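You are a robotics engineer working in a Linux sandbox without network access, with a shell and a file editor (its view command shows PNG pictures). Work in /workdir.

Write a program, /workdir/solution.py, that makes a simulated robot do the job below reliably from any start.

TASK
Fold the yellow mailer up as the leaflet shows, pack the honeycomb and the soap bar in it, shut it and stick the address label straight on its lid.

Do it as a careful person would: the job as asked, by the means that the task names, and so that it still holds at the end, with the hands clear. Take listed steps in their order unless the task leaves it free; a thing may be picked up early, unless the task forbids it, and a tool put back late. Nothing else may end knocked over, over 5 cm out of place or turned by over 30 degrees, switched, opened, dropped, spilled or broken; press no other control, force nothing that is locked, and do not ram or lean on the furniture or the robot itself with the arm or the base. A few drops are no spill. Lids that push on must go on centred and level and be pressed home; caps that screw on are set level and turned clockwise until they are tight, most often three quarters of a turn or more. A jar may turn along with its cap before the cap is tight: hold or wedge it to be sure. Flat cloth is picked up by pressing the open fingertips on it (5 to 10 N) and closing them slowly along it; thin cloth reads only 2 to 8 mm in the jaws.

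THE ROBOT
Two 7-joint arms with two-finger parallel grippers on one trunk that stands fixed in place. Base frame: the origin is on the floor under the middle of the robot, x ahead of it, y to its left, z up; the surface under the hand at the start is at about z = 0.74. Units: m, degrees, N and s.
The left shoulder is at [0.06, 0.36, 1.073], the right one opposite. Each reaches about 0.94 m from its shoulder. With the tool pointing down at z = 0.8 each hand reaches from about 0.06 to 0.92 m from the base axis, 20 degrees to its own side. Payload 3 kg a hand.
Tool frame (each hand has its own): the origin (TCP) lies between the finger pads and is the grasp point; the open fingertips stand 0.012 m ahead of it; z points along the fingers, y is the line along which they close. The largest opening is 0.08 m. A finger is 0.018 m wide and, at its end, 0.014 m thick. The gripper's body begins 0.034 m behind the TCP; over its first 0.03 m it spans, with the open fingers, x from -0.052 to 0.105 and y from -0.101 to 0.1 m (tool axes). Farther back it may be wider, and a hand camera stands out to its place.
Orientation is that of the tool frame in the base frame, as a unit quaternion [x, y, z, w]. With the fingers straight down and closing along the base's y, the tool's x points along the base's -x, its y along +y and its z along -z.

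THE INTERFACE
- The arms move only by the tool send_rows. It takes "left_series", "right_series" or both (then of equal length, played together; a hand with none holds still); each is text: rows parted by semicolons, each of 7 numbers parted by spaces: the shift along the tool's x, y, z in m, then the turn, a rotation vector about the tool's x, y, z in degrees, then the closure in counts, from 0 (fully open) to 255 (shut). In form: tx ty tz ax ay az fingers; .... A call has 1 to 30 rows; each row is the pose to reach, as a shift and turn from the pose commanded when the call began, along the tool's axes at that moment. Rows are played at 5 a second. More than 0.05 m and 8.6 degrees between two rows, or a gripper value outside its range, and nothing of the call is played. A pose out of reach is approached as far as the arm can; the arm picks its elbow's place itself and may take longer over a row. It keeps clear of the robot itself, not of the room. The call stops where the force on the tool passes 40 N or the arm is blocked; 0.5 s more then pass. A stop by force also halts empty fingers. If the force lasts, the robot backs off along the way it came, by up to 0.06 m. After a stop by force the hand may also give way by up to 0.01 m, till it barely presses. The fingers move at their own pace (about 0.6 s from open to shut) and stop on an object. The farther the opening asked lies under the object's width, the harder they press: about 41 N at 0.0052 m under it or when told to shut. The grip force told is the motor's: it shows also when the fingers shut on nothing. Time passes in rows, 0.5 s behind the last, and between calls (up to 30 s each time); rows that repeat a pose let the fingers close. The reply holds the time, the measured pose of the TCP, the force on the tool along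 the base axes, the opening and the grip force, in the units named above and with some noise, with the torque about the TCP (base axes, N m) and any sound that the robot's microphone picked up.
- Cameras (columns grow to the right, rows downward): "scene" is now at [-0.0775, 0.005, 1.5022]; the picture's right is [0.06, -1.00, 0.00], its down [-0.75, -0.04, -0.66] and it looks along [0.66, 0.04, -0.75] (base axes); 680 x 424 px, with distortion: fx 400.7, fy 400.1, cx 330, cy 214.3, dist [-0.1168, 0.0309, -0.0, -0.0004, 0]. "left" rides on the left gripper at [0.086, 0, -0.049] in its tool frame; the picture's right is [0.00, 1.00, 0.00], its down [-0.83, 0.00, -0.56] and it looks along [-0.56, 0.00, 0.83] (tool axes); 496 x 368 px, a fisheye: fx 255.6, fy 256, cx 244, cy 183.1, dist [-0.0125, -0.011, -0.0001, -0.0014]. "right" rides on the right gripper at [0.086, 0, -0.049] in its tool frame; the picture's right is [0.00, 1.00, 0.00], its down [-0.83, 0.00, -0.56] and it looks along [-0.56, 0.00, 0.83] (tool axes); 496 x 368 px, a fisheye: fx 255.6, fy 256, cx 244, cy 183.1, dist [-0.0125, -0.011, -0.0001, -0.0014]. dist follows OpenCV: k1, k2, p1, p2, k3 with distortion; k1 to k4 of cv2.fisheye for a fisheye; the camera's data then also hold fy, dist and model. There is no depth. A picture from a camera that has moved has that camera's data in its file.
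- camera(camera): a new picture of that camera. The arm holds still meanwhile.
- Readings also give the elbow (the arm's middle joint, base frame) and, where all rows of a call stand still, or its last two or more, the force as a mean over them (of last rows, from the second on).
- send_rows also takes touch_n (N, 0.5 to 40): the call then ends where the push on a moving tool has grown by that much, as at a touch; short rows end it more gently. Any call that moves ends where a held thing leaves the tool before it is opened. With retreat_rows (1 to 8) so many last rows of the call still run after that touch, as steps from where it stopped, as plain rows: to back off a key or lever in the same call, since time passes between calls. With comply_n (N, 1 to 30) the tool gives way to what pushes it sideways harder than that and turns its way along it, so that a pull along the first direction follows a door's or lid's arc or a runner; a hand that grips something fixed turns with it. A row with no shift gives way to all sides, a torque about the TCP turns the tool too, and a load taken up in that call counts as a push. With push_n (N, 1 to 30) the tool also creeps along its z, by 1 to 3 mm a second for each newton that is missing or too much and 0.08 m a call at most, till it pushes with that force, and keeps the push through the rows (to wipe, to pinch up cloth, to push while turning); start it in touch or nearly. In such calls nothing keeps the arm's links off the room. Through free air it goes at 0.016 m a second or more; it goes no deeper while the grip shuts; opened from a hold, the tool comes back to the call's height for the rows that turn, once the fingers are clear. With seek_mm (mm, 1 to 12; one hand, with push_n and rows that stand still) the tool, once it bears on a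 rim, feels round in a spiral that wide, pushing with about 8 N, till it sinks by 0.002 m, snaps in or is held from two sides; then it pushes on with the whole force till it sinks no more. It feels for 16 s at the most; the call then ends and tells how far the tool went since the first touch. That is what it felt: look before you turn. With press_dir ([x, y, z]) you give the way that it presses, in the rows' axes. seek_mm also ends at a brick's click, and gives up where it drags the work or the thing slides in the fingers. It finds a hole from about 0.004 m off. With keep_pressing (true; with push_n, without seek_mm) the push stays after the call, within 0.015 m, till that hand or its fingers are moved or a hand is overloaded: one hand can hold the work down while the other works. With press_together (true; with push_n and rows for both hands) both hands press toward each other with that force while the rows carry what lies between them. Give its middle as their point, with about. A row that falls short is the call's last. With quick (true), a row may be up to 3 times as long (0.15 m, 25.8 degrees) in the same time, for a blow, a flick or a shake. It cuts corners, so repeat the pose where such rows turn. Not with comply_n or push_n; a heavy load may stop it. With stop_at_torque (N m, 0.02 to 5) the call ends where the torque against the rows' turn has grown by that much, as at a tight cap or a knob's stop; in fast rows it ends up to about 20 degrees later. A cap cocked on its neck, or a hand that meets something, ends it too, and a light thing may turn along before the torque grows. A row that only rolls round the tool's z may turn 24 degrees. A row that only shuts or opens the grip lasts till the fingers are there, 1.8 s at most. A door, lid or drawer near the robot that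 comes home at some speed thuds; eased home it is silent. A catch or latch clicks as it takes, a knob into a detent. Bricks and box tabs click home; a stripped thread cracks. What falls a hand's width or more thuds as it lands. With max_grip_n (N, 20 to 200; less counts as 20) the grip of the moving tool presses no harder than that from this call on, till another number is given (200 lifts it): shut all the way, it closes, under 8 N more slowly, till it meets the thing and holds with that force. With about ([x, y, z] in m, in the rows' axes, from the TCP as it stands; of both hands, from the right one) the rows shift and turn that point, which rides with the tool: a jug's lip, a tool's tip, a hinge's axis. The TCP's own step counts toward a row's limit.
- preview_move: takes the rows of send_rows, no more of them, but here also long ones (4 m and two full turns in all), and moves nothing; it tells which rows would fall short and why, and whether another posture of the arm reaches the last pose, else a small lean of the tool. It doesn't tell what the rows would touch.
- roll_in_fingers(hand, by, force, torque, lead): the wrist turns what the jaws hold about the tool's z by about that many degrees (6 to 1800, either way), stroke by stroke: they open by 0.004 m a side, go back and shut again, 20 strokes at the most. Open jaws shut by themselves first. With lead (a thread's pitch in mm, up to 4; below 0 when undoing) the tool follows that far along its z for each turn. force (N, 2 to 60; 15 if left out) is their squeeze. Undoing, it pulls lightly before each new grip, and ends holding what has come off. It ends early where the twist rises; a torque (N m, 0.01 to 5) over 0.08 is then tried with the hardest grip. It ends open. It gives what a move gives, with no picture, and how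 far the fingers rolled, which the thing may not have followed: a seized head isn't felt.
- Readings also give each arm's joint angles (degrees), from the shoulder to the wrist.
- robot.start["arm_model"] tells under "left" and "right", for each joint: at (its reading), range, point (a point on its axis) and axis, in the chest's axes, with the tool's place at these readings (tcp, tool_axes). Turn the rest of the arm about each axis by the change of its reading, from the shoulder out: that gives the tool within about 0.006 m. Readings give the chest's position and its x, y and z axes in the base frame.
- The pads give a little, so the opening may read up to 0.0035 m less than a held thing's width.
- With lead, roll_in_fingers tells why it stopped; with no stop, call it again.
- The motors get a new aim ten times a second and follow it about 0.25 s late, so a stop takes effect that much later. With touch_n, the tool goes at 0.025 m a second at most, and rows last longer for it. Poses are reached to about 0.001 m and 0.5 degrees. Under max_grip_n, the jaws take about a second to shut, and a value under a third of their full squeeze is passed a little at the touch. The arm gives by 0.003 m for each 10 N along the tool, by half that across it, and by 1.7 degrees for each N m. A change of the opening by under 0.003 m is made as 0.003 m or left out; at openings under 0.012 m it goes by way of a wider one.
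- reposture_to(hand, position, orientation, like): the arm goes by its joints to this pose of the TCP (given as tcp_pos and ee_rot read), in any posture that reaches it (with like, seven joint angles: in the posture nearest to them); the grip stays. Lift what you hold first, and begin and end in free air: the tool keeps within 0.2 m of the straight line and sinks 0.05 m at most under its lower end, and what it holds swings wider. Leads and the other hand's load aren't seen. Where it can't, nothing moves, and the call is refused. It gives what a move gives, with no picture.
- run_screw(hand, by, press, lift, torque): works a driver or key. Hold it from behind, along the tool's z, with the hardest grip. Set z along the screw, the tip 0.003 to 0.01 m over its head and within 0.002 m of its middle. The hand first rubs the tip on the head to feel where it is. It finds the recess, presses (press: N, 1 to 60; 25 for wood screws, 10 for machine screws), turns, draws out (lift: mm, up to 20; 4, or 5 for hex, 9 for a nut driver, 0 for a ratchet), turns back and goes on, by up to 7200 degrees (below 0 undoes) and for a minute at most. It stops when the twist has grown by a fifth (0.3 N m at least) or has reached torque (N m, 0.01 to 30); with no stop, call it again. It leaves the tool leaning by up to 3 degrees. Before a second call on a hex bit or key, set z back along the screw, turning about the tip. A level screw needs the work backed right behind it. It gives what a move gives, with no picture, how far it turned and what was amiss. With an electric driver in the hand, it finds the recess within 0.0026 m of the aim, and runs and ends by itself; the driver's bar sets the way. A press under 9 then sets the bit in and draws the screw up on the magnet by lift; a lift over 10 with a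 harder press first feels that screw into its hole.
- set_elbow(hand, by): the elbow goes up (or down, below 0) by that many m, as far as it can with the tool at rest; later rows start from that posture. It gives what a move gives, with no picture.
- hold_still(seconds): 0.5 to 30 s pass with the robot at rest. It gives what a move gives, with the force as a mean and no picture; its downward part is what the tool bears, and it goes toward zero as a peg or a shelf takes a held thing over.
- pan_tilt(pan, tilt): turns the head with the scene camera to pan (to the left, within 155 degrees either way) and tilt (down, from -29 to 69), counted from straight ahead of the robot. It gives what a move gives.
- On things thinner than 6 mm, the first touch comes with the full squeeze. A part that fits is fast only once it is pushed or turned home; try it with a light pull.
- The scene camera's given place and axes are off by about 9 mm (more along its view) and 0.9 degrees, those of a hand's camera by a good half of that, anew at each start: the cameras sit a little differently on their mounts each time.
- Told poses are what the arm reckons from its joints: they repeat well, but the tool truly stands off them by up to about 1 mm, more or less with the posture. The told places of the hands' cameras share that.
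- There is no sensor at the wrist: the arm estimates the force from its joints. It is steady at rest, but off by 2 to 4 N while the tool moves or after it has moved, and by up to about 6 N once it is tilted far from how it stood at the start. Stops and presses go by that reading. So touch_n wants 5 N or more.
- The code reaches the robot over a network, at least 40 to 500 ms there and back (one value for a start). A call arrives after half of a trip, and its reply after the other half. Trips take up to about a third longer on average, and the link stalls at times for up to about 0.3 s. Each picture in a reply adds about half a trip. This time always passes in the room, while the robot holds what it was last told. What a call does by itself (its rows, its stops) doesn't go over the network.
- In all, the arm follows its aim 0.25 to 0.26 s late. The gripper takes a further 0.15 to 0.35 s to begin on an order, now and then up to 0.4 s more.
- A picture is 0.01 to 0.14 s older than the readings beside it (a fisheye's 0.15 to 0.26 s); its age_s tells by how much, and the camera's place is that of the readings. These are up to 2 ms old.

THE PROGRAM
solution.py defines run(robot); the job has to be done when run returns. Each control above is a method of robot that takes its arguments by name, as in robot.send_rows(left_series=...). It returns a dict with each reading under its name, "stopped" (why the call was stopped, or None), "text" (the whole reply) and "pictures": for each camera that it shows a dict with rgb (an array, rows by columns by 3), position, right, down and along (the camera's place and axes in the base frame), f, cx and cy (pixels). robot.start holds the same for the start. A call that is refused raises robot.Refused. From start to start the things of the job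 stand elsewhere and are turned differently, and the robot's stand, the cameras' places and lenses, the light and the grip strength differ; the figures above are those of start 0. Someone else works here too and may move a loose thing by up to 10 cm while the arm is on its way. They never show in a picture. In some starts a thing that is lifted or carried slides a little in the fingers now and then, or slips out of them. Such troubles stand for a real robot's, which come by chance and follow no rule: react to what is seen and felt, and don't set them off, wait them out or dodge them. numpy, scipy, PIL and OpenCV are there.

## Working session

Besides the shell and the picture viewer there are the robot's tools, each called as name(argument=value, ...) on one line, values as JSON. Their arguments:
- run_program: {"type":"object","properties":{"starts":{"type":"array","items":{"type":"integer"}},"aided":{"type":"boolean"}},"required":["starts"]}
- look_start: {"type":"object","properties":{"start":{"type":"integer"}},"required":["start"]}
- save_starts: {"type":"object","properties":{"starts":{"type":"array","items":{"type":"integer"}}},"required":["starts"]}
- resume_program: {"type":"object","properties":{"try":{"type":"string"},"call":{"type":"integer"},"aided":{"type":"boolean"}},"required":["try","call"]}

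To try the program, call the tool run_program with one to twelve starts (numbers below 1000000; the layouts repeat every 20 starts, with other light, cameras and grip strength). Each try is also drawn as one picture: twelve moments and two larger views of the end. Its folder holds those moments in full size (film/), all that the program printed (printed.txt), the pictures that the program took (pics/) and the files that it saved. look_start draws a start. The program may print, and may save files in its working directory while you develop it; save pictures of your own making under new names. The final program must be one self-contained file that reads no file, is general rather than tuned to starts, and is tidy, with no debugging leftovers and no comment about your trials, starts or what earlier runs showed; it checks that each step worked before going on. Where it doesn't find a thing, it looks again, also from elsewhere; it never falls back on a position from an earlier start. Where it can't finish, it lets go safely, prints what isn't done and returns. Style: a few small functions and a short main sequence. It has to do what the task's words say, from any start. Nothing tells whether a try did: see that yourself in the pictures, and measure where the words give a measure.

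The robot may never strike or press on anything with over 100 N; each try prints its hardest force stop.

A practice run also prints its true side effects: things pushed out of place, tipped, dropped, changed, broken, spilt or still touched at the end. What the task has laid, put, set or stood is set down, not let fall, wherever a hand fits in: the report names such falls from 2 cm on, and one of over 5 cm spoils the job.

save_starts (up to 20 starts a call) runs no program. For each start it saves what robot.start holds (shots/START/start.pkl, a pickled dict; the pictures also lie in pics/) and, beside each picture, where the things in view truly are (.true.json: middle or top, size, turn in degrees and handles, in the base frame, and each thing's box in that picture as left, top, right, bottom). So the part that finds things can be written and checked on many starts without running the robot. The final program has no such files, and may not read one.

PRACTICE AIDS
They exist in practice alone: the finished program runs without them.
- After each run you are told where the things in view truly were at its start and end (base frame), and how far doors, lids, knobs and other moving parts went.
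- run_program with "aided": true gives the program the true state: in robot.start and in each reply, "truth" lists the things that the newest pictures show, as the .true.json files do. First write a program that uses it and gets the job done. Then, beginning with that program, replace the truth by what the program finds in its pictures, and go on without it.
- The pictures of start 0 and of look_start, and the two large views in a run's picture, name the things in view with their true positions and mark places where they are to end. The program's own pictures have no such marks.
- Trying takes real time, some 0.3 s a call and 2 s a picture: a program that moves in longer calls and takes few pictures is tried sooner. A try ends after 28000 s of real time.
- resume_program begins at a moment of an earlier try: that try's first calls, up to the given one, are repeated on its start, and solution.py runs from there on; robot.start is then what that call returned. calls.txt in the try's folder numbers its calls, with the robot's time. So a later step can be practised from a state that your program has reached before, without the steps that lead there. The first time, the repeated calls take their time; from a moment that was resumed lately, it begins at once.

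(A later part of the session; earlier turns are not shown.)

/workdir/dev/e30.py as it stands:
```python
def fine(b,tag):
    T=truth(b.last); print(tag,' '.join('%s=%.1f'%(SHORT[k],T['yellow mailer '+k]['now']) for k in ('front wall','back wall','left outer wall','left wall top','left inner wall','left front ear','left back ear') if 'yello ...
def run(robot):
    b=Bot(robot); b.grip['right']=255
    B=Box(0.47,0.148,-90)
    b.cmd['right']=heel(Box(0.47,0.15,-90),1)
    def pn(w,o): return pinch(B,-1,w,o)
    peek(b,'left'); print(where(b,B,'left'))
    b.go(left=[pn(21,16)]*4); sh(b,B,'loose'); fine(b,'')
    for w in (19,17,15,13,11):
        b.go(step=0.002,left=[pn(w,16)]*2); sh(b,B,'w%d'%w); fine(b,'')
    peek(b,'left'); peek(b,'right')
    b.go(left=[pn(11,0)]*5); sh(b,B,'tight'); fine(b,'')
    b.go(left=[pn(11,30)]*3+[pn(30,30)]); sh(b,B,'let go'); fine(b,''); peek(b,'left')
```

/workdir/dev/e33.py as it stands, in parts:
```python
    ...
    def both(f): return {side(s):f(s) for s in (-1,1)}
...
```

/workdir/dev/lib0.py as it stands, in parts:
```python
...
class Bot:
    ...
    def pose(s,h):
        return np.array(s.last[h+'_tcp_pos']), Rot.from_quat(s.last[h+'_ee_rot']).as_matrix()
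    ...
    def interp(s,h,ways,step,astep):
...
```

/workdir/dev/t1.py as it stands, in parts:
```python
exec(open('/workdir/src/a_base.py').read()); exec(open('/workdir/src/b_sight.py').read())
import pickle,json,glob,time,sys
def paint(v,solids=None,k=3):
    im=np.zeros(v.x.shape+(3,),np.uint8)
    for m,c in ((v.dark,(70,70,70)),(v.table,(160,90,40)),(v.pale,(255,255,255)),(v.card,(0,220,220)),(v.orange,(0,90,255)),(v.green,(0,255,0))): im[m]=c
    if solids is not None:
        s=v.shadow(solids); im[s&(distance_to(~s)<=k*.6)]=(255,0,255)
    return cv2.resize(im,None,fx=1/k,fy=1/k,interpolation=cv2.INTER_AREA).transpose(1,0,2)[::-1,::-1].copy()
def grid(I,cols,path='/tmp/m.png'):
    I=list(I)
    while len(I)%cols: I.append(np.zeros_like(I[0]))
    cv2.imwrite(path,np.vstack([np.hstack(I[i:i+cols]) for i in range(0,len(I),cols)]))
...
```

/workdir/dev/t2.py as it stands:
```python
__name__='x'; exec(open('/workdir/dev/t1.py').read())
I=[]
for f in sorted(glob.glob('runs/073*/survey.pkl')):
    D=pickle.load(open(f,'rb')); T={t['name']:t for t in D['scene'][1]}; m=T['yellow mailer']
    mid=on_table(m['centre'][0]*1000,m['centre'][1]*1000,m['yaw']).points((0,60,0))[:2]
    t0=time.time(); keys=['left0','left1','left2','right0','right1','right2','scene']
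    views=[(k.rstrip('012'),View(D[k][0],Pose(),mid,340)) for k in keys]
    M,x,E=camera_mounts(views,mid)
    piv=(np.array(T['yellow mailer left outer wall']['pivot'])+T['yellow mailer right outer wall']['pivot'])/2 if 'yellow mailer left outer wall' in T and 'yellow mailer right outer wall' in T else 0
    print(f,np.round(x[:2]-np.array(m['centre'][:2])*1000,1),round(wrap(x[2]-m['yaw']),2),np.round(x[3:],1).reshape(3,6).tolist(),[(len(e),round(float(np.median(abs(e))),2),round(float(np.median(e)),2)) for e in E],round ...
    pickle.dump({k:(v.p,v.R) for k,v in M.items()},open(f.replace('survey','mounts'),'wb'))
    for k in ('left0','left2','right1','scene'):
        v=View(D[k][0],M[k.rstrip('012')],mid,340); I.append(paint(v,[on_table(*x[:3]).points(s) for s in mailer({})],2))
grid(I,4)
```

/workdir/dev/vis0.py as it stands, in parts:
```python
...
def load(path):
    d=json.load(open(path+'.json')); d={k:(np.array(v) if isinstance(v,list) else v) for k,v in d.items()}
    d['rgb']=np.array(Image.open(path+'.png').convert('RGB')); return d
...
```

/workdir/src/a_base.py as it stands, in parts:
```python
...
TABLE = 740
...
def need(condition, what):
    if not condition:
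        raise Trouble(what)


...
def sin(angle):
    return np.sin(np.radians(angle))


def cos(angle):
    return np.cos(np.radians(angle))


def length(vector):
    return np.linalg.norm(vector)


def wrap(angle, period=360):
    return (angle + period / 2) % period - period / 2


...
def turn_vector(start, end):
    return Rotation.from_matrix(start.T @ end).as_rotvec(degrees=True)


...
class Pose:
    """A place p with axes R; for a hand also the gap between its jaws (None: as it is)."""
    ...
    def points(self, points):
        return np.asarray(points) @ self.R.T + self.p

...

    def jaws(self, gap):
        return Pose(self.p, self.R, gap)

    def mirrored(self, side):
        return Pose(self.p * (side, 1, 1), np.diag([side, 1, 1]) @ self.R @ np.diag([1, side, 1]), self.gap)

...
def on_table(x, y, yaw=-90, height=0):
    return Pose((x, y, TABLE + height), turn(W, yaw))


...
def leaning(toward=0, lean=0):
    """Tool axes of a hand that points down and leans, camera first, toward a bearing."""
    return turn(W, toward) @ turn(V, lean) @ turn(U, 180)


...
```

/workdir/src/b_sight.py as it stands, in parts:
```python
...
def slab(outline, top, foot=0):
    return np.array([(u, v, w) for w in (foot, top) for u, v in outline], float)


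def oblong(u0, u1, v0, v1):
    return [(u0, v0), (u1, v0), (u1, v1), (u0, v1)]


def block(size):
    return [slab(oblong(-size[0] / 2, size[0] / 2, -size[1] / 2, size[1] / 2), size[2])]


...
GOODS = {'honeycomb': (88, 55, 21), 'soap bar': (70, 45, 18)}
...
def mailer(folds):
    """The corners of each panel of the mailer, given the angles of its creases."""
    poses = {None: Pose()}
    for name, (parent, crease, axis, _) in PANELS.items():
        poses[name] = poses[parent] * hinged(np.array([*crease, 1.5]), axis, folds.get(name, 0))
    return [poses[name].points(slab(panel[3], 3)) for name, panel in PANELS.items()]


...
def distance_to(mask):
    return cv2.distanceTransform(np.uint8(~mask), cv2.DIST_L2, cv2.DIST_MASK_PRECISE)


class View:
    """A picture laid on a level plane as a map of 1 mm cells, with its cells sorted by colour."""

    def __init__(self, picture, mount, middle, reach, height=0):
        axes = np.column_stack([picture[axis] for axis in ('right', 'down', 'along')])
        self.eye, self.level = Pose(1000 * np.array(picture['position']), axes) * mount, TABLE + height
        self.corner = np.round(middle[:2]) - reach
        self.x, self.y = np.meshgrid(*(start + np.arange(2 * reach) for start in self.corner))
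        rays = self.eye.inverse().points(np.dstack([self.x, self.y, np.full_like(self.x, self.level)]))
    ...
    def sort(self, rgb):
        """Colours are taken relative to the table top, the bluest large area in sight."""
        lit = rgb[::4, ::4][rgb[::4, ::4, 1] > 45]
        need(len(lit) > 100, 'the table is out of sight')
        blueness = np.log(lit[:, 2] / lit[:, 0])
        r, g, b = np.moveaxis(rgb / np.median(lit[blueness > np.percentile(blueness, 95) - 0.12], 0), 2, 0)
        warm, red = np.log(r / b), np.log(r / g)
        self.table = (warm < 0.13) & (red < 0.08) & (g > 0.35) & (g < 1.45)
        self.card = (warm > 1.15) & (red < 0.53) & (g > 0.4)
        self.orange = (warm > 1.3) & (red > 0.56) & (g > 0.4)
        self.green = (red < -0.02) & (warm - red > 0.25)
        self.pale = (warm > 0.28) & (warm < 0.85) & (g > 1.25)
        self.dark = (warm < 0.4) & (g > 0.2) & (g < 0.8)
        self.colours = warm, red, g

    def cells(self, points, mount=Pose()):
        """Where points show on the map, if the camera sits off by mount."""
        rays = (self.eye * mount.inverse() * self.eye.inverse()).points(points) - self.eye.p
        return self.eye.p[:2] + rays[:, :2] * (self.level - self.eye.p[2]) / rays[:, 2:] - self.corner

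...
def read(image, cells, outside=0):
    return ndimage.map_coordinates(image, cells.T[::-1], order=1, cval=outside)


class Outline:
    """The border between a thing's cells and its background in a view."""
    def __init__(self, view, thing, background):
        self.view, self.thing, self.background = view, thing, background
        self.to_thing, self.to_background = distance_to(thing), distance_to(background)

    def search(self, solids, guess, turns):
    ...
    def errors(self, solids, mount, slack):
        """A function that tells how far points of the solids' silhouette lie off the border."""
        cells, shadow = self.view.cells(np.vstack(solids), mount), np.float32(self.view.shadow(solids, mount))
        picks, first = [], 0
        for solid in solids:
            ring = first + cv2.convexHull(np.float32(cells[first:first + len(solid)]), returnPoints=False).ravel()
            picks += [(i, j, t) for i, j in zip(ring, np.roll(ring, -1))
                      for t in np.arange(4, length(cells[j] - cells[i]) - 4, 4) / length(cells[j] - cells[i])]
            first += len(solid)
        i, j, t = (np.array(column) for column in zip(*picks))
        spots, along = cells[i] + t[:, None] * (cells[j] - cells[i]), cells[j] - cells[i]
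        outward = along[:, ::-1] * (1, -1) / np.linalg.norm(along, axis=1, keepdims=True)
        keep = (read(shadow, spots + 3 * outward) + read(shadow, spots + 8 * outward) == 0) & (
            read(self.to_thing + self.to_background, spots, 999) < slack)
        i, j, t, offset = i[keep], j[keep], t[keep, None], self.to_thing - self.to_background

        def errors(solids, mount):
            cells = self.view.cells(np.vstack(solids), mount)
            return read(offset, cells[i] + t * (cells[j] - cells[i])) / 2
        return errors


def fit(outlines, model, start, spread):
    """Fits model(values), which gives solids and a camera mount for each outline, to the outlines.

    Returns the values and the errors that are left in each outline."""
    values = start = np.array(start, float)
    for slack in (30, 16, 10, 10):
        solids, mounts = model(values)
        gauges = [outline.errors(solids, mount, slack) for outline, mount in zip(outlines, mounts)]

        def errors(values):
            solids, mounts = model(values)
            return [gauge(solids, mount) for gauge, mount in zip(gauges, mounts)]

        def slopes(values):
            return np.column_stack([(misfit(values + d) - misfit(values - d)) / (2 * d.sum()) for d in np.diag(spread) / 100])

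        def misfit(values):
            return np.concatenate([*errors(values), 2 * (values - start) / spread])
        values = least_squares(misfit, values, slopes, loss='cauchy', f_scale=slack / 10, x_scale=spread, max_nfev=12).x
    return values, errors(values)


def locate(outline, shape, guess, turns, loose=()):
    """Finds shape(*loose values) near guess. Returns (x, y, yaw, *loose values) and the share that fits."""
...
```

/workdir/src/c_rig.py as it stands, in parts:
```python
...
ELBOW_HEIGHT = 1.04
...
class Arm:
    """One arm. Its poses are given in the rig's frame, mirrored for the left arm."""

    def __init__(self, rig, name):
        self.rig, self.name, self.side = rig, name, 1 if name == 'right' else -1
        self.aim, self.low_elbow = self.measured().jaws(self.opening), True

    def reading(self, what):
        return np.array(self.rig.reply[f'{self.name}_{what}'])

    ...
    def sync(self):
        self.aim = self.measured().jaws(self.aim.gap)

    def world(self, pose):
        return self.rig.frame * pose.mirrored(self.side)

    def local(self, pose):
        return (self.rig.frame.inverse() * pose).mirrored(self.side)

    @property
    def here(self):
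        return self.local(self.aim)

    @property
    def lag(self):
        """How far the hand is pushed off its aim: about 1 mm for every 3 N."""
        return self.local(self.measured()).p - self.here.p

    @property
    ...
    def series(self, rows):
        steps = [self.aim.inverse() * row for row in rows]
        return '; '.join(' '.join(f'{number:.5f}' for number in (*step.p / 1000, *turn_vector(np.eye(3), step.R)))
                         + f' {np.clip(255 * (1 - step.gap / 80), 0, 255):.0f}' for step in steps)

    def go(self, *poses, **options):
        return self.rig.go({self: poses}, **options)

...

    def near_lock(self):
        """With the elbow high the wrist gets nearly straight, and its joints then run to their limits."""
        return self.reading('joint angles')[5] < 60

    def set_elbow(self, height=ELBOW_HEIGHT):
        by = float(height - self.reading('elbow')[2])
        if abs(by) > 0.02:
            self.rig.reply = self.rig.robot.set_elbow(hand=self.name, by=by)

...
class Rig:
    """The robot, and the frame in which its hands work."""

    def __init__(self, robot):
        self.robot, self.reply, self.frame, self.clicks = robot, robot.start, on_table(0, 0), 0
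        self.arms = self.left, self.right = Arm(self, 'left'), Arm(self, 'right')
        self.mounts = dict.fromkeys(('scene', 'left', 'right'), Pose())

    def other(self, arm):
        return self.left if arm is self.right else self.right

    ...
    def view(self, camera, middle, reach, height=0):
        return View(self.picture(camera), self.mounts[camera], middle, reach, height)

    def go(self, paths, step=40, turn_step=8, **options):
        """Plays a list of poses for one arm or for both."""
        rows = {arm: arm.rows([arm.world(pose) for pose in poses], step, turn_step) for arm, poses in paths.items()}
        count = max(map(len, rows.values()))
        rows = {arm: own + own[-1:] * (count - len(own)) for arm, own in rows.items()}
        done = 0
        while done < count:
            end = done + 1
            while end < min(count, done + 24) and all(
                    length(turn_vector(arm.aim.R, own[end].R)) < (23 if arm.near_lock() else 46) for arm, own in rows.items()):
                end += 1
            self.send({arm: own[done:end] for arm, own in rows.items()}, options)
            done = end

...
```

View /tmp/m.png

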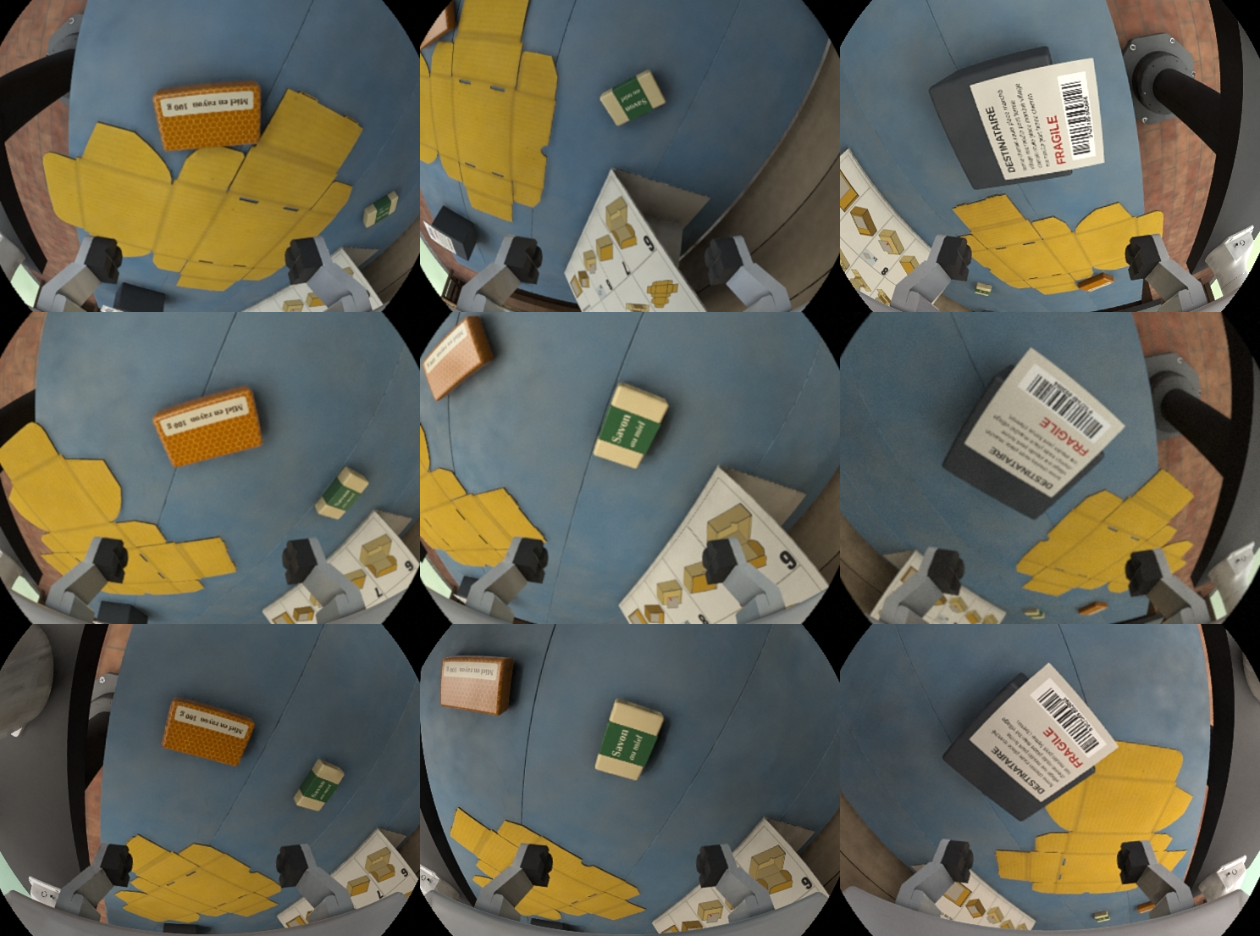

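```bash
cd /workdir; python3 - <<'E'
s=open('src/b_sight.py').read()
a=s.index("        warm, red = np.log(r / b)"); b=s.index("    def cells(")
s=s[:a]+'''        warm, red, warmth = np.log(r / b), np.log(r / g), np.maximum(r, g) - b
        yellow = shrunk((warm > 1.15) & (red < 0.53) & (red > 0.2) & (g > 0.35), 2)
        self.card = grown(yellow, 9) & (warmth > cv2.dilate(warmth * yellow, np.ones((19, 19))) / 2)
        self.table = (warm < 0.14) & (red < 0.09) & (g > 0.35) & (g < 1.45)
        self.green = (red < -0.02) & (warm - red > 0.25)
        self.orange = (red > 0.44) & (red > 0.24 + 0.15 * warm) & (g > 0.4)
        self.warm = (warmth > 0.27) | self.green
        self.white = (warm > 0.25) & (warm < 0.7) & (r > 1.4)
        self.dark = (warm < 0.45) & (r < 1.1)

'''+s[b:]
s=s.replace('''class View:''','''def grown(mask, by):
    return distance_to(mask) <= by


def shrunk(mask, by):
    return ~grown(~mask, by)


class View:''')
s=s.replace('''        self.to_thing, self.to_background = distance_to(thing), distance_to(background)
''','''        self.offset = cv2.GaussianBlur(distance_to(thing) - distance_to(~thing), (0, 0), 1)
        self.doubt = distance_to(thing) + distance_to(background)
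''')
s=s.replace("read(self.to_thing + self.to_background, spots, 999) < slack)","read(self.doubt, spots, 999) < slack)")
s=s.replace("i, j, t, offset = i[keep], j[keep], t[keep, None], self.to_thing - self.to_background","i, j, t = i[keep], j[keep], t[keep, None]")
s=s.replace("read(offset, cells[i] + t * (cells[j] - cells[i])) / 2","read(self.offset, cells[i] + t * (cells[j] - cells[i]))")
s=s.replace("for slack in (30, 16, 10, 10):","for slack in (40, 22, 13):").replace("f_scale=slack / 10","f_scale=(slack / 12) ** 2")
s+='''def find_good(view, name, guess, edge):
    """The pose of the honeycomb or the soap bar on the table, or None."""
    card = grown(shrunk(view.card, 12), 16)
    free = ~card & (view.x > edge) & (view.x < edge + 560)
    green = grown(shrunk(view.green & free, 2), 2)
    mark = green if name == 'soap bar' else grown(shrunk(view.orange & free, 2), 2) & ~grown(green, 25)
    density = cv2.blur(np.float32(mark), (41, 41))
    if density.max() < 0.1:
        return None
    row, column = np.unravel_index(density.argmax(), density.shape)
    near = np.hypot(view.x - view.x[row, column], view.y - view.y[row, column]) < (55 if name == 'soap bar' else 85)
    thing = ndimage.binary_fill_holes(shrunk(grown(view.warm & free & near, 3), 3))
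    outline = Outline(view, thing, view.table | card)
    place, share = locate(outline, lambda: block(GOODS[name]), (view.x[row, column], view.y[row, column], 0), range(0, 180, 10))
    return on_table(*place), share


def find_label(view):
    """The pose of the label's middle on a view's plane, its v pointing away from the robot, or None."""
    paper = ndimage.binary_fill_holes(shrunk(grown(view.white, 3), 3))
    sheet = [slab(oblong(-50, 50, -50, 50), view.level - TABLE, view.level - TABLE - 0.1)]
    place, share = locate(Outline(view, paper, (view.dark | view.table | view.card) & ~paper), lambda: sheet, (view.x.mean(), view.y.mean(), -90), range(-45, 45, 6))
    return on_table(*place[:2], wrap(place[2] + 90, 90) - 90, view.level - TABLE), share


'''
open('src/b_sight.py','w').write(s)
s=open('dev/t1.py').read().replace("v.pale","v.white"); open('dev/t1.py','w').write(s)
E
cat >> dev/t2.py <<'E'
I=[]
for f,edge in zip(sorted(glob.glob('runs/073*/survey.pkl')),(378,366,190)):
    D=pickle.load(open(f,'rb')); M={k:Pose(*v) for k,v in pickle.load(open(f.replace('survey','mounts'),'rb')).items()}; T={t['name']:t for t in D['scene'][1]}
    for n in ('honeycomb','soap bar','address label'):
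        c=np.array(T[n]['centre'][:2])*1000; s=n
        for cam,k in (('scene','scene'),('right' if n[0]=='a' else 'left',n)):
            v=View(D[k][0],M[cam],c+(20,-15),170,75 if n[0]=='a' else 15)
            P,sh=find_label(v) if n[0]=='a' else find_good(v,n,c,edge)
            s+=' | %s %.1f %.2f'%(np.round(P.p[:2]-c,1),wrap(P.yaw-T[n]['yaw'],180),sh)
            I.append(paint(v,[P.points(x) for x in block((100,100,.1) if n[0]=='a' else GOODS[n])],1.5))
        print(s)
grid(I,6,'/tmp/m2.png')
E
python3 dev/t2.py
```

```text
runs/073_start14/survey.pkl [ 0.6 -0.1] -0.24 [[1.4, -6.0, 11.0, 0.2, 0.7, -0.3], [-2.9, -7.0, 2.8, 0.2, 0.4, 0.0], [5.7, 13.1, 18.6, -0.2, 0.4, -0.3]] [(338, 0.75, 0.01), (339, 0.67, 0.03), (332, 0.74, 0.22), (329, 0.74, -0.04), (329, 0.71, 0.14), (327, 0.62, 0.15), (300, 0.76, 0.18)] 2.9
runs/073_start17/survey.pkl [-0.8 -0.4] -0.13 [[2.4, -4.5, 3.6, -0.1, -0.2, -0.1], [-0.4, -5.7, 8.6, 0.1, 0.3, -0.3], [-3.6, -9.5, -12.8, -0.6, 0.7, -0.1]] [(236, 0.78, 0.43), (230, 0.65, 0.0), (231, 0.55, 0.01), (239, 0.61, 0.16), (234, 0.51, 0.16), (231, 0.55, -0.16), (227, 0.69, 0.08)] 2.9
runs/073_start3/survey.pkl [-0.1 -0.4] 0.26 [[1.2, -2.8, -5.3, 0.2, 0.3, -0.2], [0.4, -1.9, -7.8, -0.4, -0.3, -0.1], [1.3, 0.3, 45.7, 1.0, 0.5, 0.4]] [(364, 0.61, 0.14), (356, 0.59, 0.01), (355, 0.55, 0.1), (353, 0.59, 0.17), (328, 0.6, 0.11), (356, 0.69, 0.1), (376, 0.66, 0.13)] 2.7
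honeycomb | [-2.1  0.4] -0.0 0.77 | [ 0.4 -0.5] -0.3 0.83
soap bar | [0.9 0.2] 2.3 0.86 | [0.4 0.1] 0.1 0.94
address label | [0.6 2.5] -0.1 0.93 | [0.7 0.5] 0.2 0.96
honeycomb | [-0.6 -2.1] 2.7 0.87 | [0.7 0.3] 0.2 0.90
soap bar | [-2.1 -2.4] -0.8 0.82 | [-0.1  0.2] -0.5 0.90
address label | [-1.5  1. ] 0.5 0.95 | [-0.1  0.9] -0.1 0.97
honeycomb | [-1.1 -2. ] -0.0 0.91 | [-0.8 -0.3] -0.7 0.94
soap bar | [-2.1 -2.2] -1.0 0.88 | [-0.1 -0.1] -0.6 0.90
address label | [-0.7  1.6] 0.6 0.94 | [-0.5  0.1] -0.1 0.96
```

View /tmp/m2.png

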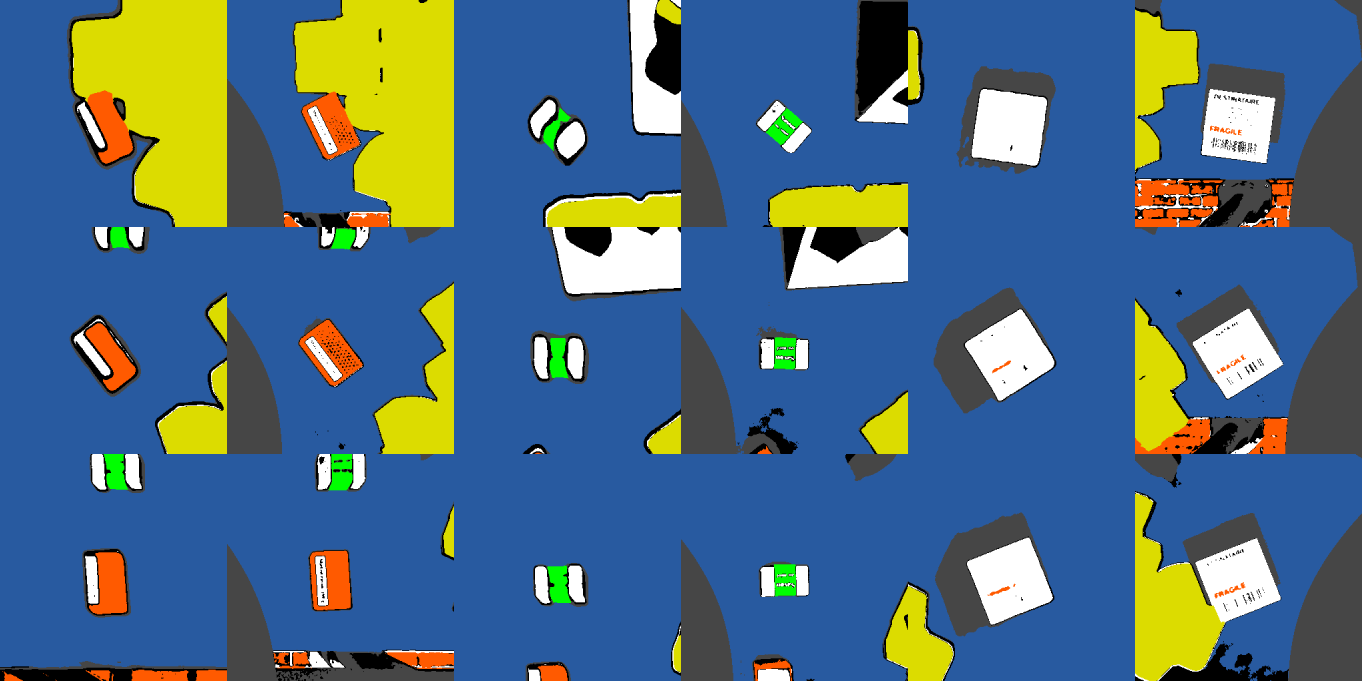

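```bash
cd /workdir; cat > /tmp/a.py <<'E'
__name__='x'; exec(open('/workdir/dev/t1.py').read())
def edge_of(v):
    top=v.table&(abs(v.y-v.y.mean())<400)
    n=top.sum(0); k=np.argmax(n>0.4*np.percentile(n,80)); return v.x[0,k], n[k-6:k+9:2]
for f in sorted(glob.glob('runs/073*/survey.pkl')):
    D=pickle.load(open(f,'rb')); M={k:Pose(*v) for k,v in pickle.load(open(f.replace('survey','mounts'),'rb')).items()}
    for k in ('left1','left2','right1','right2','honeycomb'):
        v=View(D[k][0],M['right' if k[0]=='r' else 'left'],(450,50),400); print(k,int(v.eye.p[0]),*edge_of(v))
    for h in (0,-20,-30):
        v=View(D['scene'][0],M['scene'],(450,50),400,h); print('scene',h,*edge_of(v))
    v=View(D['scene'][0],M['scene'],(550,500),400); n=v.table[:,:].sum(1); print('left end',v.y[len(n)-np.argmax(n[::-1]>0.3*np.percentile(n,80)),0])
E
python3 /tmp/a.py
```

```text
left1 538 375 [  0  88 115 179 435 463 463 459]
left2 715 376 [  7  10  11 235 556 645 644 641]
right1 537 374 [  0   0 108 167 428 432 435 437]
right2 719 377 [ 38  41  45 459 578 578 577 573]
honeycomb 481 375 [  0   0  91 183 219 216 209 200]
scene 0 353 [  0   0  29 391 642 645 646 646]
scene -20 365 [  0   0  40 465 639 641 641 642]
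scene -30 371 [  0   0  47 501 637 639 640 640]
left end 595
left1 435 411 [188 191 196 200 201 204 206 208]
left2 615 376 [  0   0   7 230 345 349 350 351]
right1 434 405 [235 239 243 248 251 257 261 263]
right2 613 376 [  0   0   9 202 332 338 340 342]
honeycomb 541 444 [229 237 244 251 258 264 270 276]
scene 0 354 [  0   0  32 307 351 349 348 344]
scene -20 365 [  0   0  17 289 339 338 337 333]
scene -30 371 [  0   0  25 298 334 332 330 327]
left end 646
left1 403 227 [ 80  80   1 159 264 266 263 261]
left2 588 219 [  0   0   0 406 771 772 773 731]
right1 402 234 [213 218 215 223 242 239 232 231]
right2 588 218 [  0   0   0 494 698 699 682 550]
honeycomb 302 224 [  0   0  94 338 425 531 538 544]
scene 0 210 [  0   0   0 304 642 709 741 779]
scene -20 218 [  0   0   2 428 678 711 747 786]
scene -30 221 [  0   0   0 296 638 699 730 769]
left end 642
```

```bash
cd /workdir; grep -n "back_ear\|front_ear" dev/e2[3-9].py dev/e30.py | cut -c1-200; sed -n '/^def run/,$p' runs/043_start0/solution.py; cut -c1-170 runs/043_start0/printed.txt | head -20; echo; cut -c1-200 runs/051_start0/printed.txt | grep -v "^ *q" | head -32
```

```text
dev/e24.py:5:    back_ear(b,B,1,63,78,130)
dev/e25.py:6:    back_ear(b,B,-1,88,88,133); print(b.last['left_joint angles'],b.last['left_elbow'])
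dev/e25.py:7:    front_ear(b,B,-1,91,133)
dev/e27.py:10:    back_ear(b,B,-1,88,88,133)
dev/e27.py:11:    front_ear(b,B,-1,91,133)
dev/e29.py:10:    back_ear(b,B,-1,88,88,150)
dev/e29.py:11:    front_ear(b,B,-1,91,145)
def run(robot):
    b=Bot(robot); b.grip['left']=255; b.grip['right']=255; JQ.append('right')
    B=Box(0.47,0.15,-90)
    b.go(step=0.015,left=[fgrip(B,-1,-55,63,d=44,up=1),fgrip(B,-1,-55,63,d=44)]); look(b); sh(b,B,'moved')
    back_ear(b,B,1,63,78,130)
    peek(b,'scene'); sh(b,B,'seen')
    b.go(left=[fgrip(B,-1,-55,90,d=44)],right=[heel(B,1,32,100,10)]); 
    b.go(step=0.01,right=[heel(B,1,32,42)]); sh(b,B,'above')
    b.go(step=0.002,right=[heel(B,1,32,34)]); sh(b,B,'land')
    for dv,w in ((22,33),(12,32),(0,30.5)):
        b.go(step=0.003,right=[heel(B,1,dv,w)]); sh(b,B,'drag%d'%dv)
    b.go(right=[heel(B,1,g=255)]*6); sh(b,B,'shut'); print(b.last['right_opening'])
    b.go(left=[fgrip(B,-1,-55,90,150,d=44)]*4+[fgrip(B,-1,-55,90,d=44,up=80)]); peek(b,'left'); peek(b,'scene'); sh(b,B,'free')
moved   l e[0,0,0] F[1,2,2] r e[0,0,0] F[2,0,1] F=62 B=65 Ro=1 | [0.469, 0.149, 0.743] y-90 t1
      q [-80, 50, 88, 131, -37, 50, -59]
be in   l e[0,0,0] F[0,1,2] r e[1,1,-2] F[2,0,0] F=62 B=65 Ro=1 | [0.469, 0.149, 0.743] y-90 t1
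      q [-26, 70, 53, 114, -47, 13, -45]
be55    l e[0,0,0] F[-1,-1,3] r e[1,2,-2] F[2,1,1] F=65 B=77 rbe=50 Ro=1 | [0.469, 0.149, 0.747] y-89 t2
      q [-9, 47, 36, 128, -43, -9, -20]
be95    l e[0,0,0] F[-1,-1,0] r e[1,2,-1] F[3,-2,1] F=63 B=72 rbe=93 Ro=1 | [0.469, 0.149, 0.745] y-89 t0
      q [42, 32, 0, 131, -5, -8, 4]
be      l e[0,0,0] F[-2,0,1] r e[0,1,-1] F[2,-2,2] F=62 B=68 rbe=125 Ro=1 | [0.469, 0.149, 0.743] y-89 t1
      q [66, 35, -18, 122, 7, 8, 25]
be off  l e[0,0,0] F[-1,-1,2] r e[0,1,-2] F[2,-2,0] F=62 rbe=72 Ro=1 | [0.469, 0.149, 0.743] y-90 t1
      q [9, 18, 26, 141, -16, -3, -4]
seen    l e[0,0,0] F[-1,-1,2] r e[0,1,-2] F[2,-2,0] F=62 rbe=72 Ro=1 | [0.469, 0.149, 0.743] y-90 t1
      q [9, 18, 26, 141, -16, -3, -4]
above   l e[0,0,0] F[0,-1,0] r e[0,1,-2] F[3,0,-1] F=89 B=66 rbe=72 | [0.471, 0.149, 0.743] y-90 t1
      q [11, 39, 33, 122, -31, 22, -24]
land    l e[0,0,0] F[0,-1,0] r e[0,3,3] F[2,0,8] F=89 B=65 rbe=71 Ro=0 | [0.471, 0.149, 0.743] y-90 t1
      q [13, 39, 31, 123, -32, 20, -22]
drag22  l e[0,0,0] F[1,-1,0] r e[0,2,2] F[2,-2,8] F=89 B=74 rbe=73 Ro=0 | [0.471, 0.149, 0.743] y-90 t1
      q [14, 38, 30, 124, -33, 19, -21]

land    l e[0,0,1] F[0,-1,0] r e[-1,1,6] F[5,-1,12] F=89 B=66 rbe=72 Ro=0 | [0.471, 0.149, 0.743] y-90 t1
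heel    l e[1,0,-1] F[-1,-1,-1] r e[-1,1,3] F[1,1,8] F=91 B=91 rbe=73 Ro=1 | [0.47, 0.149, 0.743] y-89 t1
free    l e[0,0,0] F[1,-2,0] r e[-1,1,4] F[2,2,8] F=92 B=90 rbe=73 Ro=1 | [0.469, 0.149, 0.742] y-89 t0
      ! left hand out of reach, approached as far as the arm can: row 8 (row 8: joint 5, 6 at its end (1 is at the shoulder); short by 0.012 m and 2.0 degrees)
repost  l e[0,0,0] F[-1,0,2] r e[-1,1,4] F[2,1,9] F=92 B=89 rbe=75 Ro=1 lid=-13 lw=-1 | [0.469, 0.149, 0.742] y-89 t1
be in   l e[1,0,0] F[-3,-1,0] r e[-1,1,4] F[1,1,8] F=92 B=89 rbe=75 Ro=1 lw=-1 | [0.469, 0.149, 0.742] y-89 t1
be55    l e[0,0,-1] F[-4,0,1] r e[-1,1,4] F[1,1,9] F=92 lbe=50 rbe=74 Ro=1 lw=-1 | [0.469, 0.149, 0.742] y-89 t1
be95    l e[0,0,0] F[-2,-1,-1] r e[-1,1,4] F[1,0,10] F=92 B=89 lbe=92 rbe=74 Ro=1 lw=-1 | [0.469, 0.149, 0.743] y-89 t1
be      l e[0,0,-1] F[-2,-2,2] r e[-1,1,4] F[1,0,10] F=92 B=89 lbe=151 rbe=74 Ro=1 lid=-13 lw=-1 | [0.469, 0.148, 0.742] y-90 t1
be off  l e[0,0,-1] F[-1,-3,0] r e[-1,1,4] F[0,0,10] F=92 B=89 lbe=88 rbe=75 Ro=1 lw=-1 | [0.469, 0.148, 0.742] y-90 t1
fe      l e[0,0,0] F[0,-1,4] r e[0,1,3] F[6,0,8] F=92 B=90 lfe=154 lbe=88 rbe=75 Ro=1 lw=-1 | [0.47, 0.147, 0.742] y-90 t0
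fe off  l e[1,0,-1] F[0,-1,-1] r e[0,1,4] F[3,1,9] F=92 B=90 lfe=122 lbe=88 rbe=75 Ro=1 lw=-1 | [0.47, 0.148, 0.742] y-90 t0
rolled  l e[1,0,0] F[0,-3,1] r e[0,0,2] F[1,-2,6] F=93 B=90 lfe=122 rbe=74 Ro=2 Rt=8 Ri=2 | [0.467, 0.144, 0.773] y-89 t13
under   l e[0,0,0] F[-2,0,3] r e[1,0,2] F[4,-1,5] F=93 B=91 lfe=121 lbe=88 rbe=74 Lo=3 Lt=2 Li=2 Ro=2 Rt=7 Ri=2 | [0.468, 0.142, 0.771] y-89 t12
th15    l e[1,0,0] F[-3,0,-1] r e[0,0,2] F[5,-1,6] F=93 B=91 lfe=121 lbe=88 rbe=74 Lo=12 Lt=7 Li=7 Ro=2 Rt=4 Ri=1 | [0.468, 0.145, 0.76] y-90 t7
th30    l e[0,0,0] F[-3,0,2] r e[0,0,3] F[3,0,8] F=93 B=91 lfe=121 lbe=88 rbe=74 Lo=22 Lt=10 Li=9 Ro=1 Rt=1 Ri=1 | [0.467, 0.146, 0.744] y-89 t1
th85    l e[-5,2,3] F[-15,1,5] r e[1,0,4] F[10,-2,8] F=92 lfe=121 rfe=1 lbe=89 rbe=80 Lo=74 Lt=6 Li=6 Ro=2 Rt=1 Ri=1 lw=5 | [0.472, 0.144, 0.744] y-92 t2
flap off l e[0,0,0] F[1,-2,0] r e[1,1,4] F[5,-1,8] F=92 B=91 lfe=121 rfe=1 rbe=79 Lo=39 Lt=1 Li=1 Ro=1 Rt=1 Ri=1 | [0.472, 0.145, 0.743] y-91 t1
turned  l e[1,0,-1] F[-1,-1,0] r e[0,1,4] F[4,-1,8] F=92 B=91 lfe=121 rfe=1 lbe=88 rbe=79 Lo=39 Lt=1 Li=1 Ro=1 Rt=1 Ri=1 | [0.471, 0.146, 0.743] y-91 t1
150     l e[0,0,0] F[-3,-1,3] r e[0,1,4] F[5,-2,7] F=92 B=91 lfe=120 rfe=1 lbe=90 rbe=79 Lo=90 Lt=40 Li=14 Ro=1 Rt=1 | [0.471, 0.146, 0.743] y-91 t1
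180 o55 f0 l e[0,0,0] F[-1,-3,6] r e[0,1,3] F[5,-1,7] F=92 B=91 lfe=120 rfe=1 lbe=90 rbe=78 Lo=90 Lt=66 Li=20 Ro=1 Rt=1 | [0.471, 0.146, 0.742] y-91 t0
210 o48 f1 l e[1,0,0] F[1,1,3] r e[0,0,3] F[4,-2,8] F=91 B=91 lfe=90 rfe=1 lbe=90 rbe=78 Lo=90 Lt=67 Li=55 Ro=1 Rt=1 | [0.471, 0.146, 0.742] y-91 t0
240 o33 f0 l e[1,0,-1] F[2,-2,2] r e[0,0,4] F[3,-1,8] F=91 B=91 lfe=90 rfe=1 lbe=90 rbe=78 Lo=90 Lt=68 Li=86 Ro=1 Rt=1 | [0.47, 0.147, 0.742] y-90 t0
255 o22 f1 l e[0,0,0] F[2,-1,4] r e[0,0,4] F[3,-2,8] F=91 B=91 lfe=90 rfe=1 lbe=90 rbe=77 Lo=90 Lt=68 Li=100 Ro=1 Rt=1 | [0.47, 0.147, 0.742] y-90 t0
270 o11 f1 l e[2,0,2] F[6,-1,5] r e[-1,0,3] F[1,-2,8] F=91 B=91 lfe=90 rfe=1 lbe=90 rbe=77 Lo=90 Lt=69 Li=110 Ro=1 Rt=1 | [0.47, 0.148, 0.742] y-90 t0
```

```bash
cd /workdir; sed -n '/^def run/,$p' runs/052_start0/solution.py | cut -c1-220; grep -v "^ *q" runs/052_start0/printed.txt | sed -E 's/ (lfe|rfe|lbe|rbe|lw|rw|lid|Ro|Rt|Ri)=-?[0-9]+//g; s/\|.*//' | cut -c1-150; echo; grep -v "^ *q" runs/053_start0/printed.txt | sed -E 's/ (lfe|lbe|lw|rw|lid|Lo|Lt|Li)=-?[0-9]+//g; s/\|.*//' | cut -c1-150 | tail -32
```

```text
def run(robot):
    b=Bot(robot); b.grip['right']=255
    B=Box(0.47,0.148,-90)
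    b.cmd['right']=heel(Box(0.47,0.15,-90),1)
    def pn(w,o): return pinch(B,-1,w,o)
    peek(b,'left'); print(where(b,B,'left'))
    b.go(left=[pn(21,16)]*4); sh(b,B,'loose'); fine(b,'')
    for w in (19,17,15,13,11):
        b.go(step=0.002,left=[pn(w,16)]*2); sh(b,B,'w%d'%w); fine(b,'')
    peek(b,'left'); peek(b,'right')
    b.go(left=[pn(11,0)]*5); sh(b,B,'tight'); fine(b,'')
    b.go(left=[pn(11,30)]*3+[pn(30,30)]); sh(b,B,'let go'); fine(b,''); peek(b,'left')
[-84.9759   0.072   22.1002]
loose   l e[0,0,1] F[6,-2,8] r e[-1,0,3] F[1,-1,7] F=91 B=91 Lo=90 Lt=69 Li=108 
 F=91.4 B=91.3 Lo=89.8 Lt=69.1 Li=107.6.6.6 o16.2
w19     l e[0,0,3] F[5,-4,14] r e[-1,0,3] F[1,-1,6] F=91 B=91 Lo=90 Lt=70 Li=107 
 F=91.4 B=91.3 Lo=89.8 Lt=69.6 Li=107.2.6.6 o16.0
w17     l e[0,0,5] F[4,-5,20] r e[-1,0,3] F[1,-1,6] F=91 B=91 Lo=90 Lt=70 Li=107 
 F=91.4 B=91.3 Lo=89.8 Lt=69.6 Li=107.1.6.6 o16.0
w15     l e[0,0,7] F[3,-7,27] r e[-1,0,3] F[0,0,6] F=91 B=91 Lo=90 Lt=70 Li=107 
 F=91.4 B=91.3 Lo=89.8 Lt=69.7 Li=107.0.6.6 o16.0
w13     l e[0,0,9] F[2,-8,33] r e[-1,0,3] F[0,0,5] F=91 B=91 Lo=90 Lt=70 Li=107 
 F=91.4 B=91.3 Lo=89.8 Lt=69.8 Li=107.0.6.6 o16.0
w11     l e[0,0,0] F[3,0,6] r e[0,0,0] F[0,1,0] F=91 B=88 Lo=90 Lt=70 Li=105 
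      ! stopped in row 3 (left hand): the force on the tool passed its limit at 42 N (the readings are from after the stop); the commanded pose is now
 F=91.3 B=87.8 Lo=89.6 Lt=69.9 Li=105.3.6.5 o16.0
tight   l e[0,0,0] F[0,-1,4] r e[0,0,0] F[0,-1,0] F=91 B=87 Lo=90 Lt=71 Li=109 
      ! stopped in row 3 (left hand): the force on the tool passed its limit at 46 N (the readings are from after the stop); the commanded pose is now
 F=91.2 B=87.1 Lo=90.0 Lt=70.8 Li=109.3.6.6 o9.2
let go  l e[0,0,-1] F[0,-1,2] r e[0,0,0] F[2,-3,2] F=91 B=88 Lo=90 Lt=92 Li=88 
      ! heard: click, click
 F=91.2 B=87.7 Lo=89.6 Lt=91.9 Li=87.5.6.5 o30.2

hold    l e[0,0,0] F[0,0,1] r e[0,0,0] F[1,-2,0] F=91 B=88 rbe=72 Ro=1 Rt=1 Ri=1 
free    l e[0,0,0] F[-1,-2,0] r e[-1,1,-1] F[1,-2,-1] F=90 B=89 rbe=66 Rt=1 Ri=1 
be in   l e[0,0,0] F[-2,-2,2] r e[0,0,-2] F[3,0,0] F=90 B=89 rbe=66 Ro=1 Rt=1 Ri=1 
be55    l e[0,0,0] F[-1,-1,1] r e[-1,1,-1] F[0,0,1] F=90 B=89 rbe=66 Ro=1 Rt=1 Ri=1 
be95    l e[0,0,0] F[-1,-1,1] r e[0,1,-1] F[3,-1,0] F=90 B=89 rbe=94 Ro=1 Rt=1 Ri=1 
be      l e[0,0,0] F[-1,0,0] r e[0,0,-2] F[3,-1,1] F=90 B=89 rbe=147 Ro=1 Rt=1 
be off  l e[0,0,0] F[-3,-1,1] r e[0,1,-1] F[3,-1,0] F=90 B=89 rbe=86 Ro=1 Rt=1 Ri=1 
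fe      l e[0,0,0] F[-1,-2,1] r e[0,1,0] F[4,1,2] F=90 B=89 rfe=145 rbe=86 Ro=1 Rt=1 Ri=1 
fe off  l e[0,0,0] F[-2,-1,1] r e[-1,1,-1] F[1,-3,0] F=90 B=89 rfe=84 rbe=86 Ro=1 Rt=1 Ri=1 
rolled  l e[0,0,0] F[2,-2,0] r e[-1,1,0] F[1,-1,1] F=90 B=89 rfe=84 Ro=1 Rt=1 Ri=1 
under   l e[0,0,0] F[1,-2,0] r e[-1,0,-1] F[2,0,1] F=90 B=89 rfe=84 rbe=86 Ro=1 Rt=1 Ri=1 
th15    l e[-1,0,1] F[0,-1,2] r e[0,1,0] F[2,-2,0] F=90 B=89 rfe=84 rbe=86 Ro=11 Rt=6 Ri=6 
th30    l e[-1,0,1] F[-1,-1,-1] r e[0,1,-1] F[3,-2,1] F=90 B=89 rfe=84 rbe=86 Ro=21 Rt=10 Ri=9 
th80    l e[-1,0,1] F[-1,-2,1] r e[-1,1,-1] F[3,-2,1] F=89 B=89 rfe=88 rbe=88 Ro=75 Rt=7 Ri=6 
flap off l e[0,0,1] F[-2,-2,0] r e[-1,1,0] F[3,-1,1] F=89 B=89 rfe=85 rbe=86 Ro=39 Rt=1 Ri=1 
turned  l e[0,0,1] F[-1,-1,1] r e[0,0,-1] F[3,0,1] F=89 B=89 rfe=85 rbe=86 Ro=39 Rt=1 Ri=1 
150     l e[-1,0,1] F[-3,0,0] r e[0,1,-1] F[3,-1,1] F=89 B=89 rfe=90 rbe=90 Ro=90 Rt=43 Ri=13 
180 o54 f0 l e[0,0,1] F[0,0,1] r e[-1,0,0] F[2,0,2] F=89 B=89 rfe=90 rbe=90 Ro=90 Rt=76 Ri=11 
210 o48 f1 l e[0,0,1] F[1,0,1] r e[-1,0,0] F[1,-1,2] F=89 B=89 rfe=90 rbe=90 Ro=90 Rt=99 Ri=17 
240 o32 f1 l e[0,0,1] F[0,-1,0] r e[-1,1,0] F[1,-2,2] F=89 B=89 rfe=90 rbe=90 Ro=90 Rt=99 Ri=48 
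255 o23 f5 l e[0,0,0] F[1,-1,-2] r e[-1,1,1] F[0,-1,4] F=90 B=89 rfe=90 rbe=90 Ro=89 Rt=98 Ri=62 
270 o19 f34 l e[1,0,0] F[6,0,-2] r e[-3,0,4] F[-3,-1,11] F=90 B=89 rfe=90 rbe=90 Ro=89 Rt=85 Ri=81 
w20 o18 l e[1,0,0] F[6,0,-2] r e[-3,0,5] F[-2,-1,11] F=90 B=89 rfe=90 rbe=90 Ro=90 Rt=83 Ri=83 
w18 o18 l e[1,0,0] F[6,0,-2] r e[-4,0,6] F[-1,-4,15] F=90 B=89 rfe=90 rbe=90 Ro=90 Rt=81 Ri=85 
w17 o18 l e[1,0,0] F[6,0,-2] r e[-4,0,8] F[0,-3,20] F=90 B=89 rfe=90 rbe=90 Ro=90 Rt=80 Ri=87 
w16 o14 l e[0,0,0] F[0,0,0] r e[0,0,0] F[2,-2,1] F=90 B=89 rfe=90 rbe=90 Ro=90 Rt=81 Ri=98 
      ! heard: click, click / stopped in row 2 (right hand): the held thing left the tool; the commanded pose is now the measured one
clicks 2 l e[0,0,0] F[0,0,0] r e[0,0,1] F[1,0,-1] F=90 rfe=90 rbe=90 Ro=90 Rt=81 Ri=98 
end     l e[0,0,0] F[0,-1,0] r e[0,0,0] F[2,0,0] F=90 B=89 rfe=90 rbe=90 Ro=90 Rt=81 Ri=98 
```

```bash
cd /workdir
python3 - <<'E'
import numpy as np
exec(open('/workdir/src/a_base.py').read())
KW=np.array([(-25,44,18,45),(20,44,18,45),(60,42,-5,40),(90,40,-30,38),(120,38,-50,43),(165,36,-66,50)])
phi=98; e=np.array([0,-cos(phi),sin(phi)]); n=np.array([0,-sin(phi),-cos(phi)])
for a in (-22,0,20,40,60,75,90,105,120,140,165):
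    r,az,lam=[np.interp(a,KW[:,0],KW[:,i]) for i in (1,2,3)]; H=leaning(az,lam); m=U*sin(a)-n*cos(a); t=U*cos(a)+n*sin(a)
    c=np.array([[x,y,0] for x in(-9,9) for y in(-14,14)])@H.T; k=c@m; w=np.exp(-(k-k.min())/4); q=w@c/w.sum()
    print(a,round(r-q@t),round(74-q@e),round(az),round(lam))
s=open('src/a_base.py').read()
s=s.replace("    def jaws(self, gap):",'''    def back(self, by):
        return Pose(self.p - by * self.R[:, 2], self.R, self.gap)

    def jaws(self, gap):''')
open('src/a_base.py','w').write(s)
s=open('src/c_rig.py').read()
a=s.index("    def go(self, paths,")
s=s[:a]+'''    def go(self, paths, step=40, turn_step=8, second_try=False, **options):
        """Plays a list of poses for one arm or for both. Where the arms stop for a harmless
        reason (a card slid out of the jaws, a joint ran to its end) they go on from there."""
        rows = {arm: arm.rows([arm.world(pose) for pose in poses], step, turn_step) for arm, poses in paths.items()}
        count = max(map(len, rows.values()))
        rows = {arm: own + own[-1:] * (count - len(own)) for arm, own in rows.items()}
        done = 0
        while done < count:
            end = done + 1
            while end < min(count, done + 24) and all(
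                    length(turn_vector(arm.aim.R, own[end].R)) < (23 if arm.near_lock() else 46) for arm, own in rows.items()):
                end += 1
            idle = {arm: [arm.here] for arm in self.arms if arm not in rows}
            hitch = self.send({arm: own[done:end] for arm, own in rows.items()}, options)
            if hitch:
                need(not second_try and ('left the tool' in hitch or 'short by' in hitch), hitch)
                reached = done + np.argmin([sum(own[i].distance(arm.aim) for arm, own in rows.items()) for i in range(done, end)])
                rest = {arm: [arm.local(row) for row in own[reached:]] for arm, own in rows.items()}
                return self.go({**rest, **(idle if self.reply['stopped'] else {})}, step, turn_step, True, **options)
            done = end

    def send(self, rows, options):
        """One call. Returns why it did not reach its last row, if it did not."""
        self.reply = self.robot.send_rows(**{f'{arm.name}_series': arm.series(own) for arm, own in rows.items()}, **options)
        lines, hitch = self.reply['text'].splitlines(), self.reply['stopped']
        self.clicks += sum(line.count('click') for line in lines if 'heard' in line)
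        for arm, own in rows.items():
            arm.aim = own[-1]
        if hitch:
            for arm in self.arms:
                arm.sync()
            return ' '.join(line for line in lines if 'stopped' in line) or hitch
        for arm in rows:
            short = ' '.join(line for line in lines if f'{arm.name} hand out of reach' in line)
            if short:
                hitch = short
                arm.sync()
                arm.set_elbow(ELBOW_HEIGHT + 0.06)
            elif arm.low_elbow and arm.near_lock() and arm.reading('elbow')[2] > ELBOW_HEIGHT + 0.035:
                arm.set_elbow()
        return hitch


'''
s=s.replace("self.rig.frame","self.rig.box").replace("self.reply, self.frame, self.clicks","self.reply, self.box, self.clicks").replace("Its poses are given in the rig's frame","Its poses are given in the mailer's frame").replace("The robot, and the frame in which its hands work.","The robot, and what it knows of the table and the mailer.")
s=s.replace("    @property\n    def here(self):",'''    def at(self, frame, pose):
        """A pose given in another frame than the mailer's."""
        return self.local(frame * pose.mirrored(self.side))

    @property
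    def here(self):''')
s=s.replace("    def other(self, arm):",'''        self.edge = self.left_end = self.feeder_side = None

    def other(self, arm):''').replace("Pose())\n\n        self.edge","Pose())\n        self.edge")
s=s.replace('''    def near_lock(self):''','''    def reach(self, pose):
        """How far a pose lies from the shoulder, seen from above."""
        return length(self.world(pose).p[:2] - self.shoulder)

    def near_lock(self):''')
s=s.replace("        self.aim, self.low_elbow =","        self.shoulder = 1000 * np.array(rig.robot.start['arm_model'][name]['point'][0][:2])\n        self.aim, self.low_elbow =")
open('src/c_rig.py','w').write(s)
s=open('src/a_base.py').read()
s=s.replace("    def mirrored(self, side):",'''    def distance(self, other):
        return length(self.p - other.p) + length(turn_vector(self.R, other.R))

    def mirrored(self, side):''')
open('src/a_base.py','w').write(s)
E
```

```text
-22 46 75 18 45
0 43 72 18 45
20 39 71 18 45
40 37 71 6 42
60 34 71 -5 40
75 33 70 -18 39
90 31 70 -30 38
105 30 70 -40 40
120 28 69 -50 43
140 31 68 -57 46
165 42 67 -66 50
```

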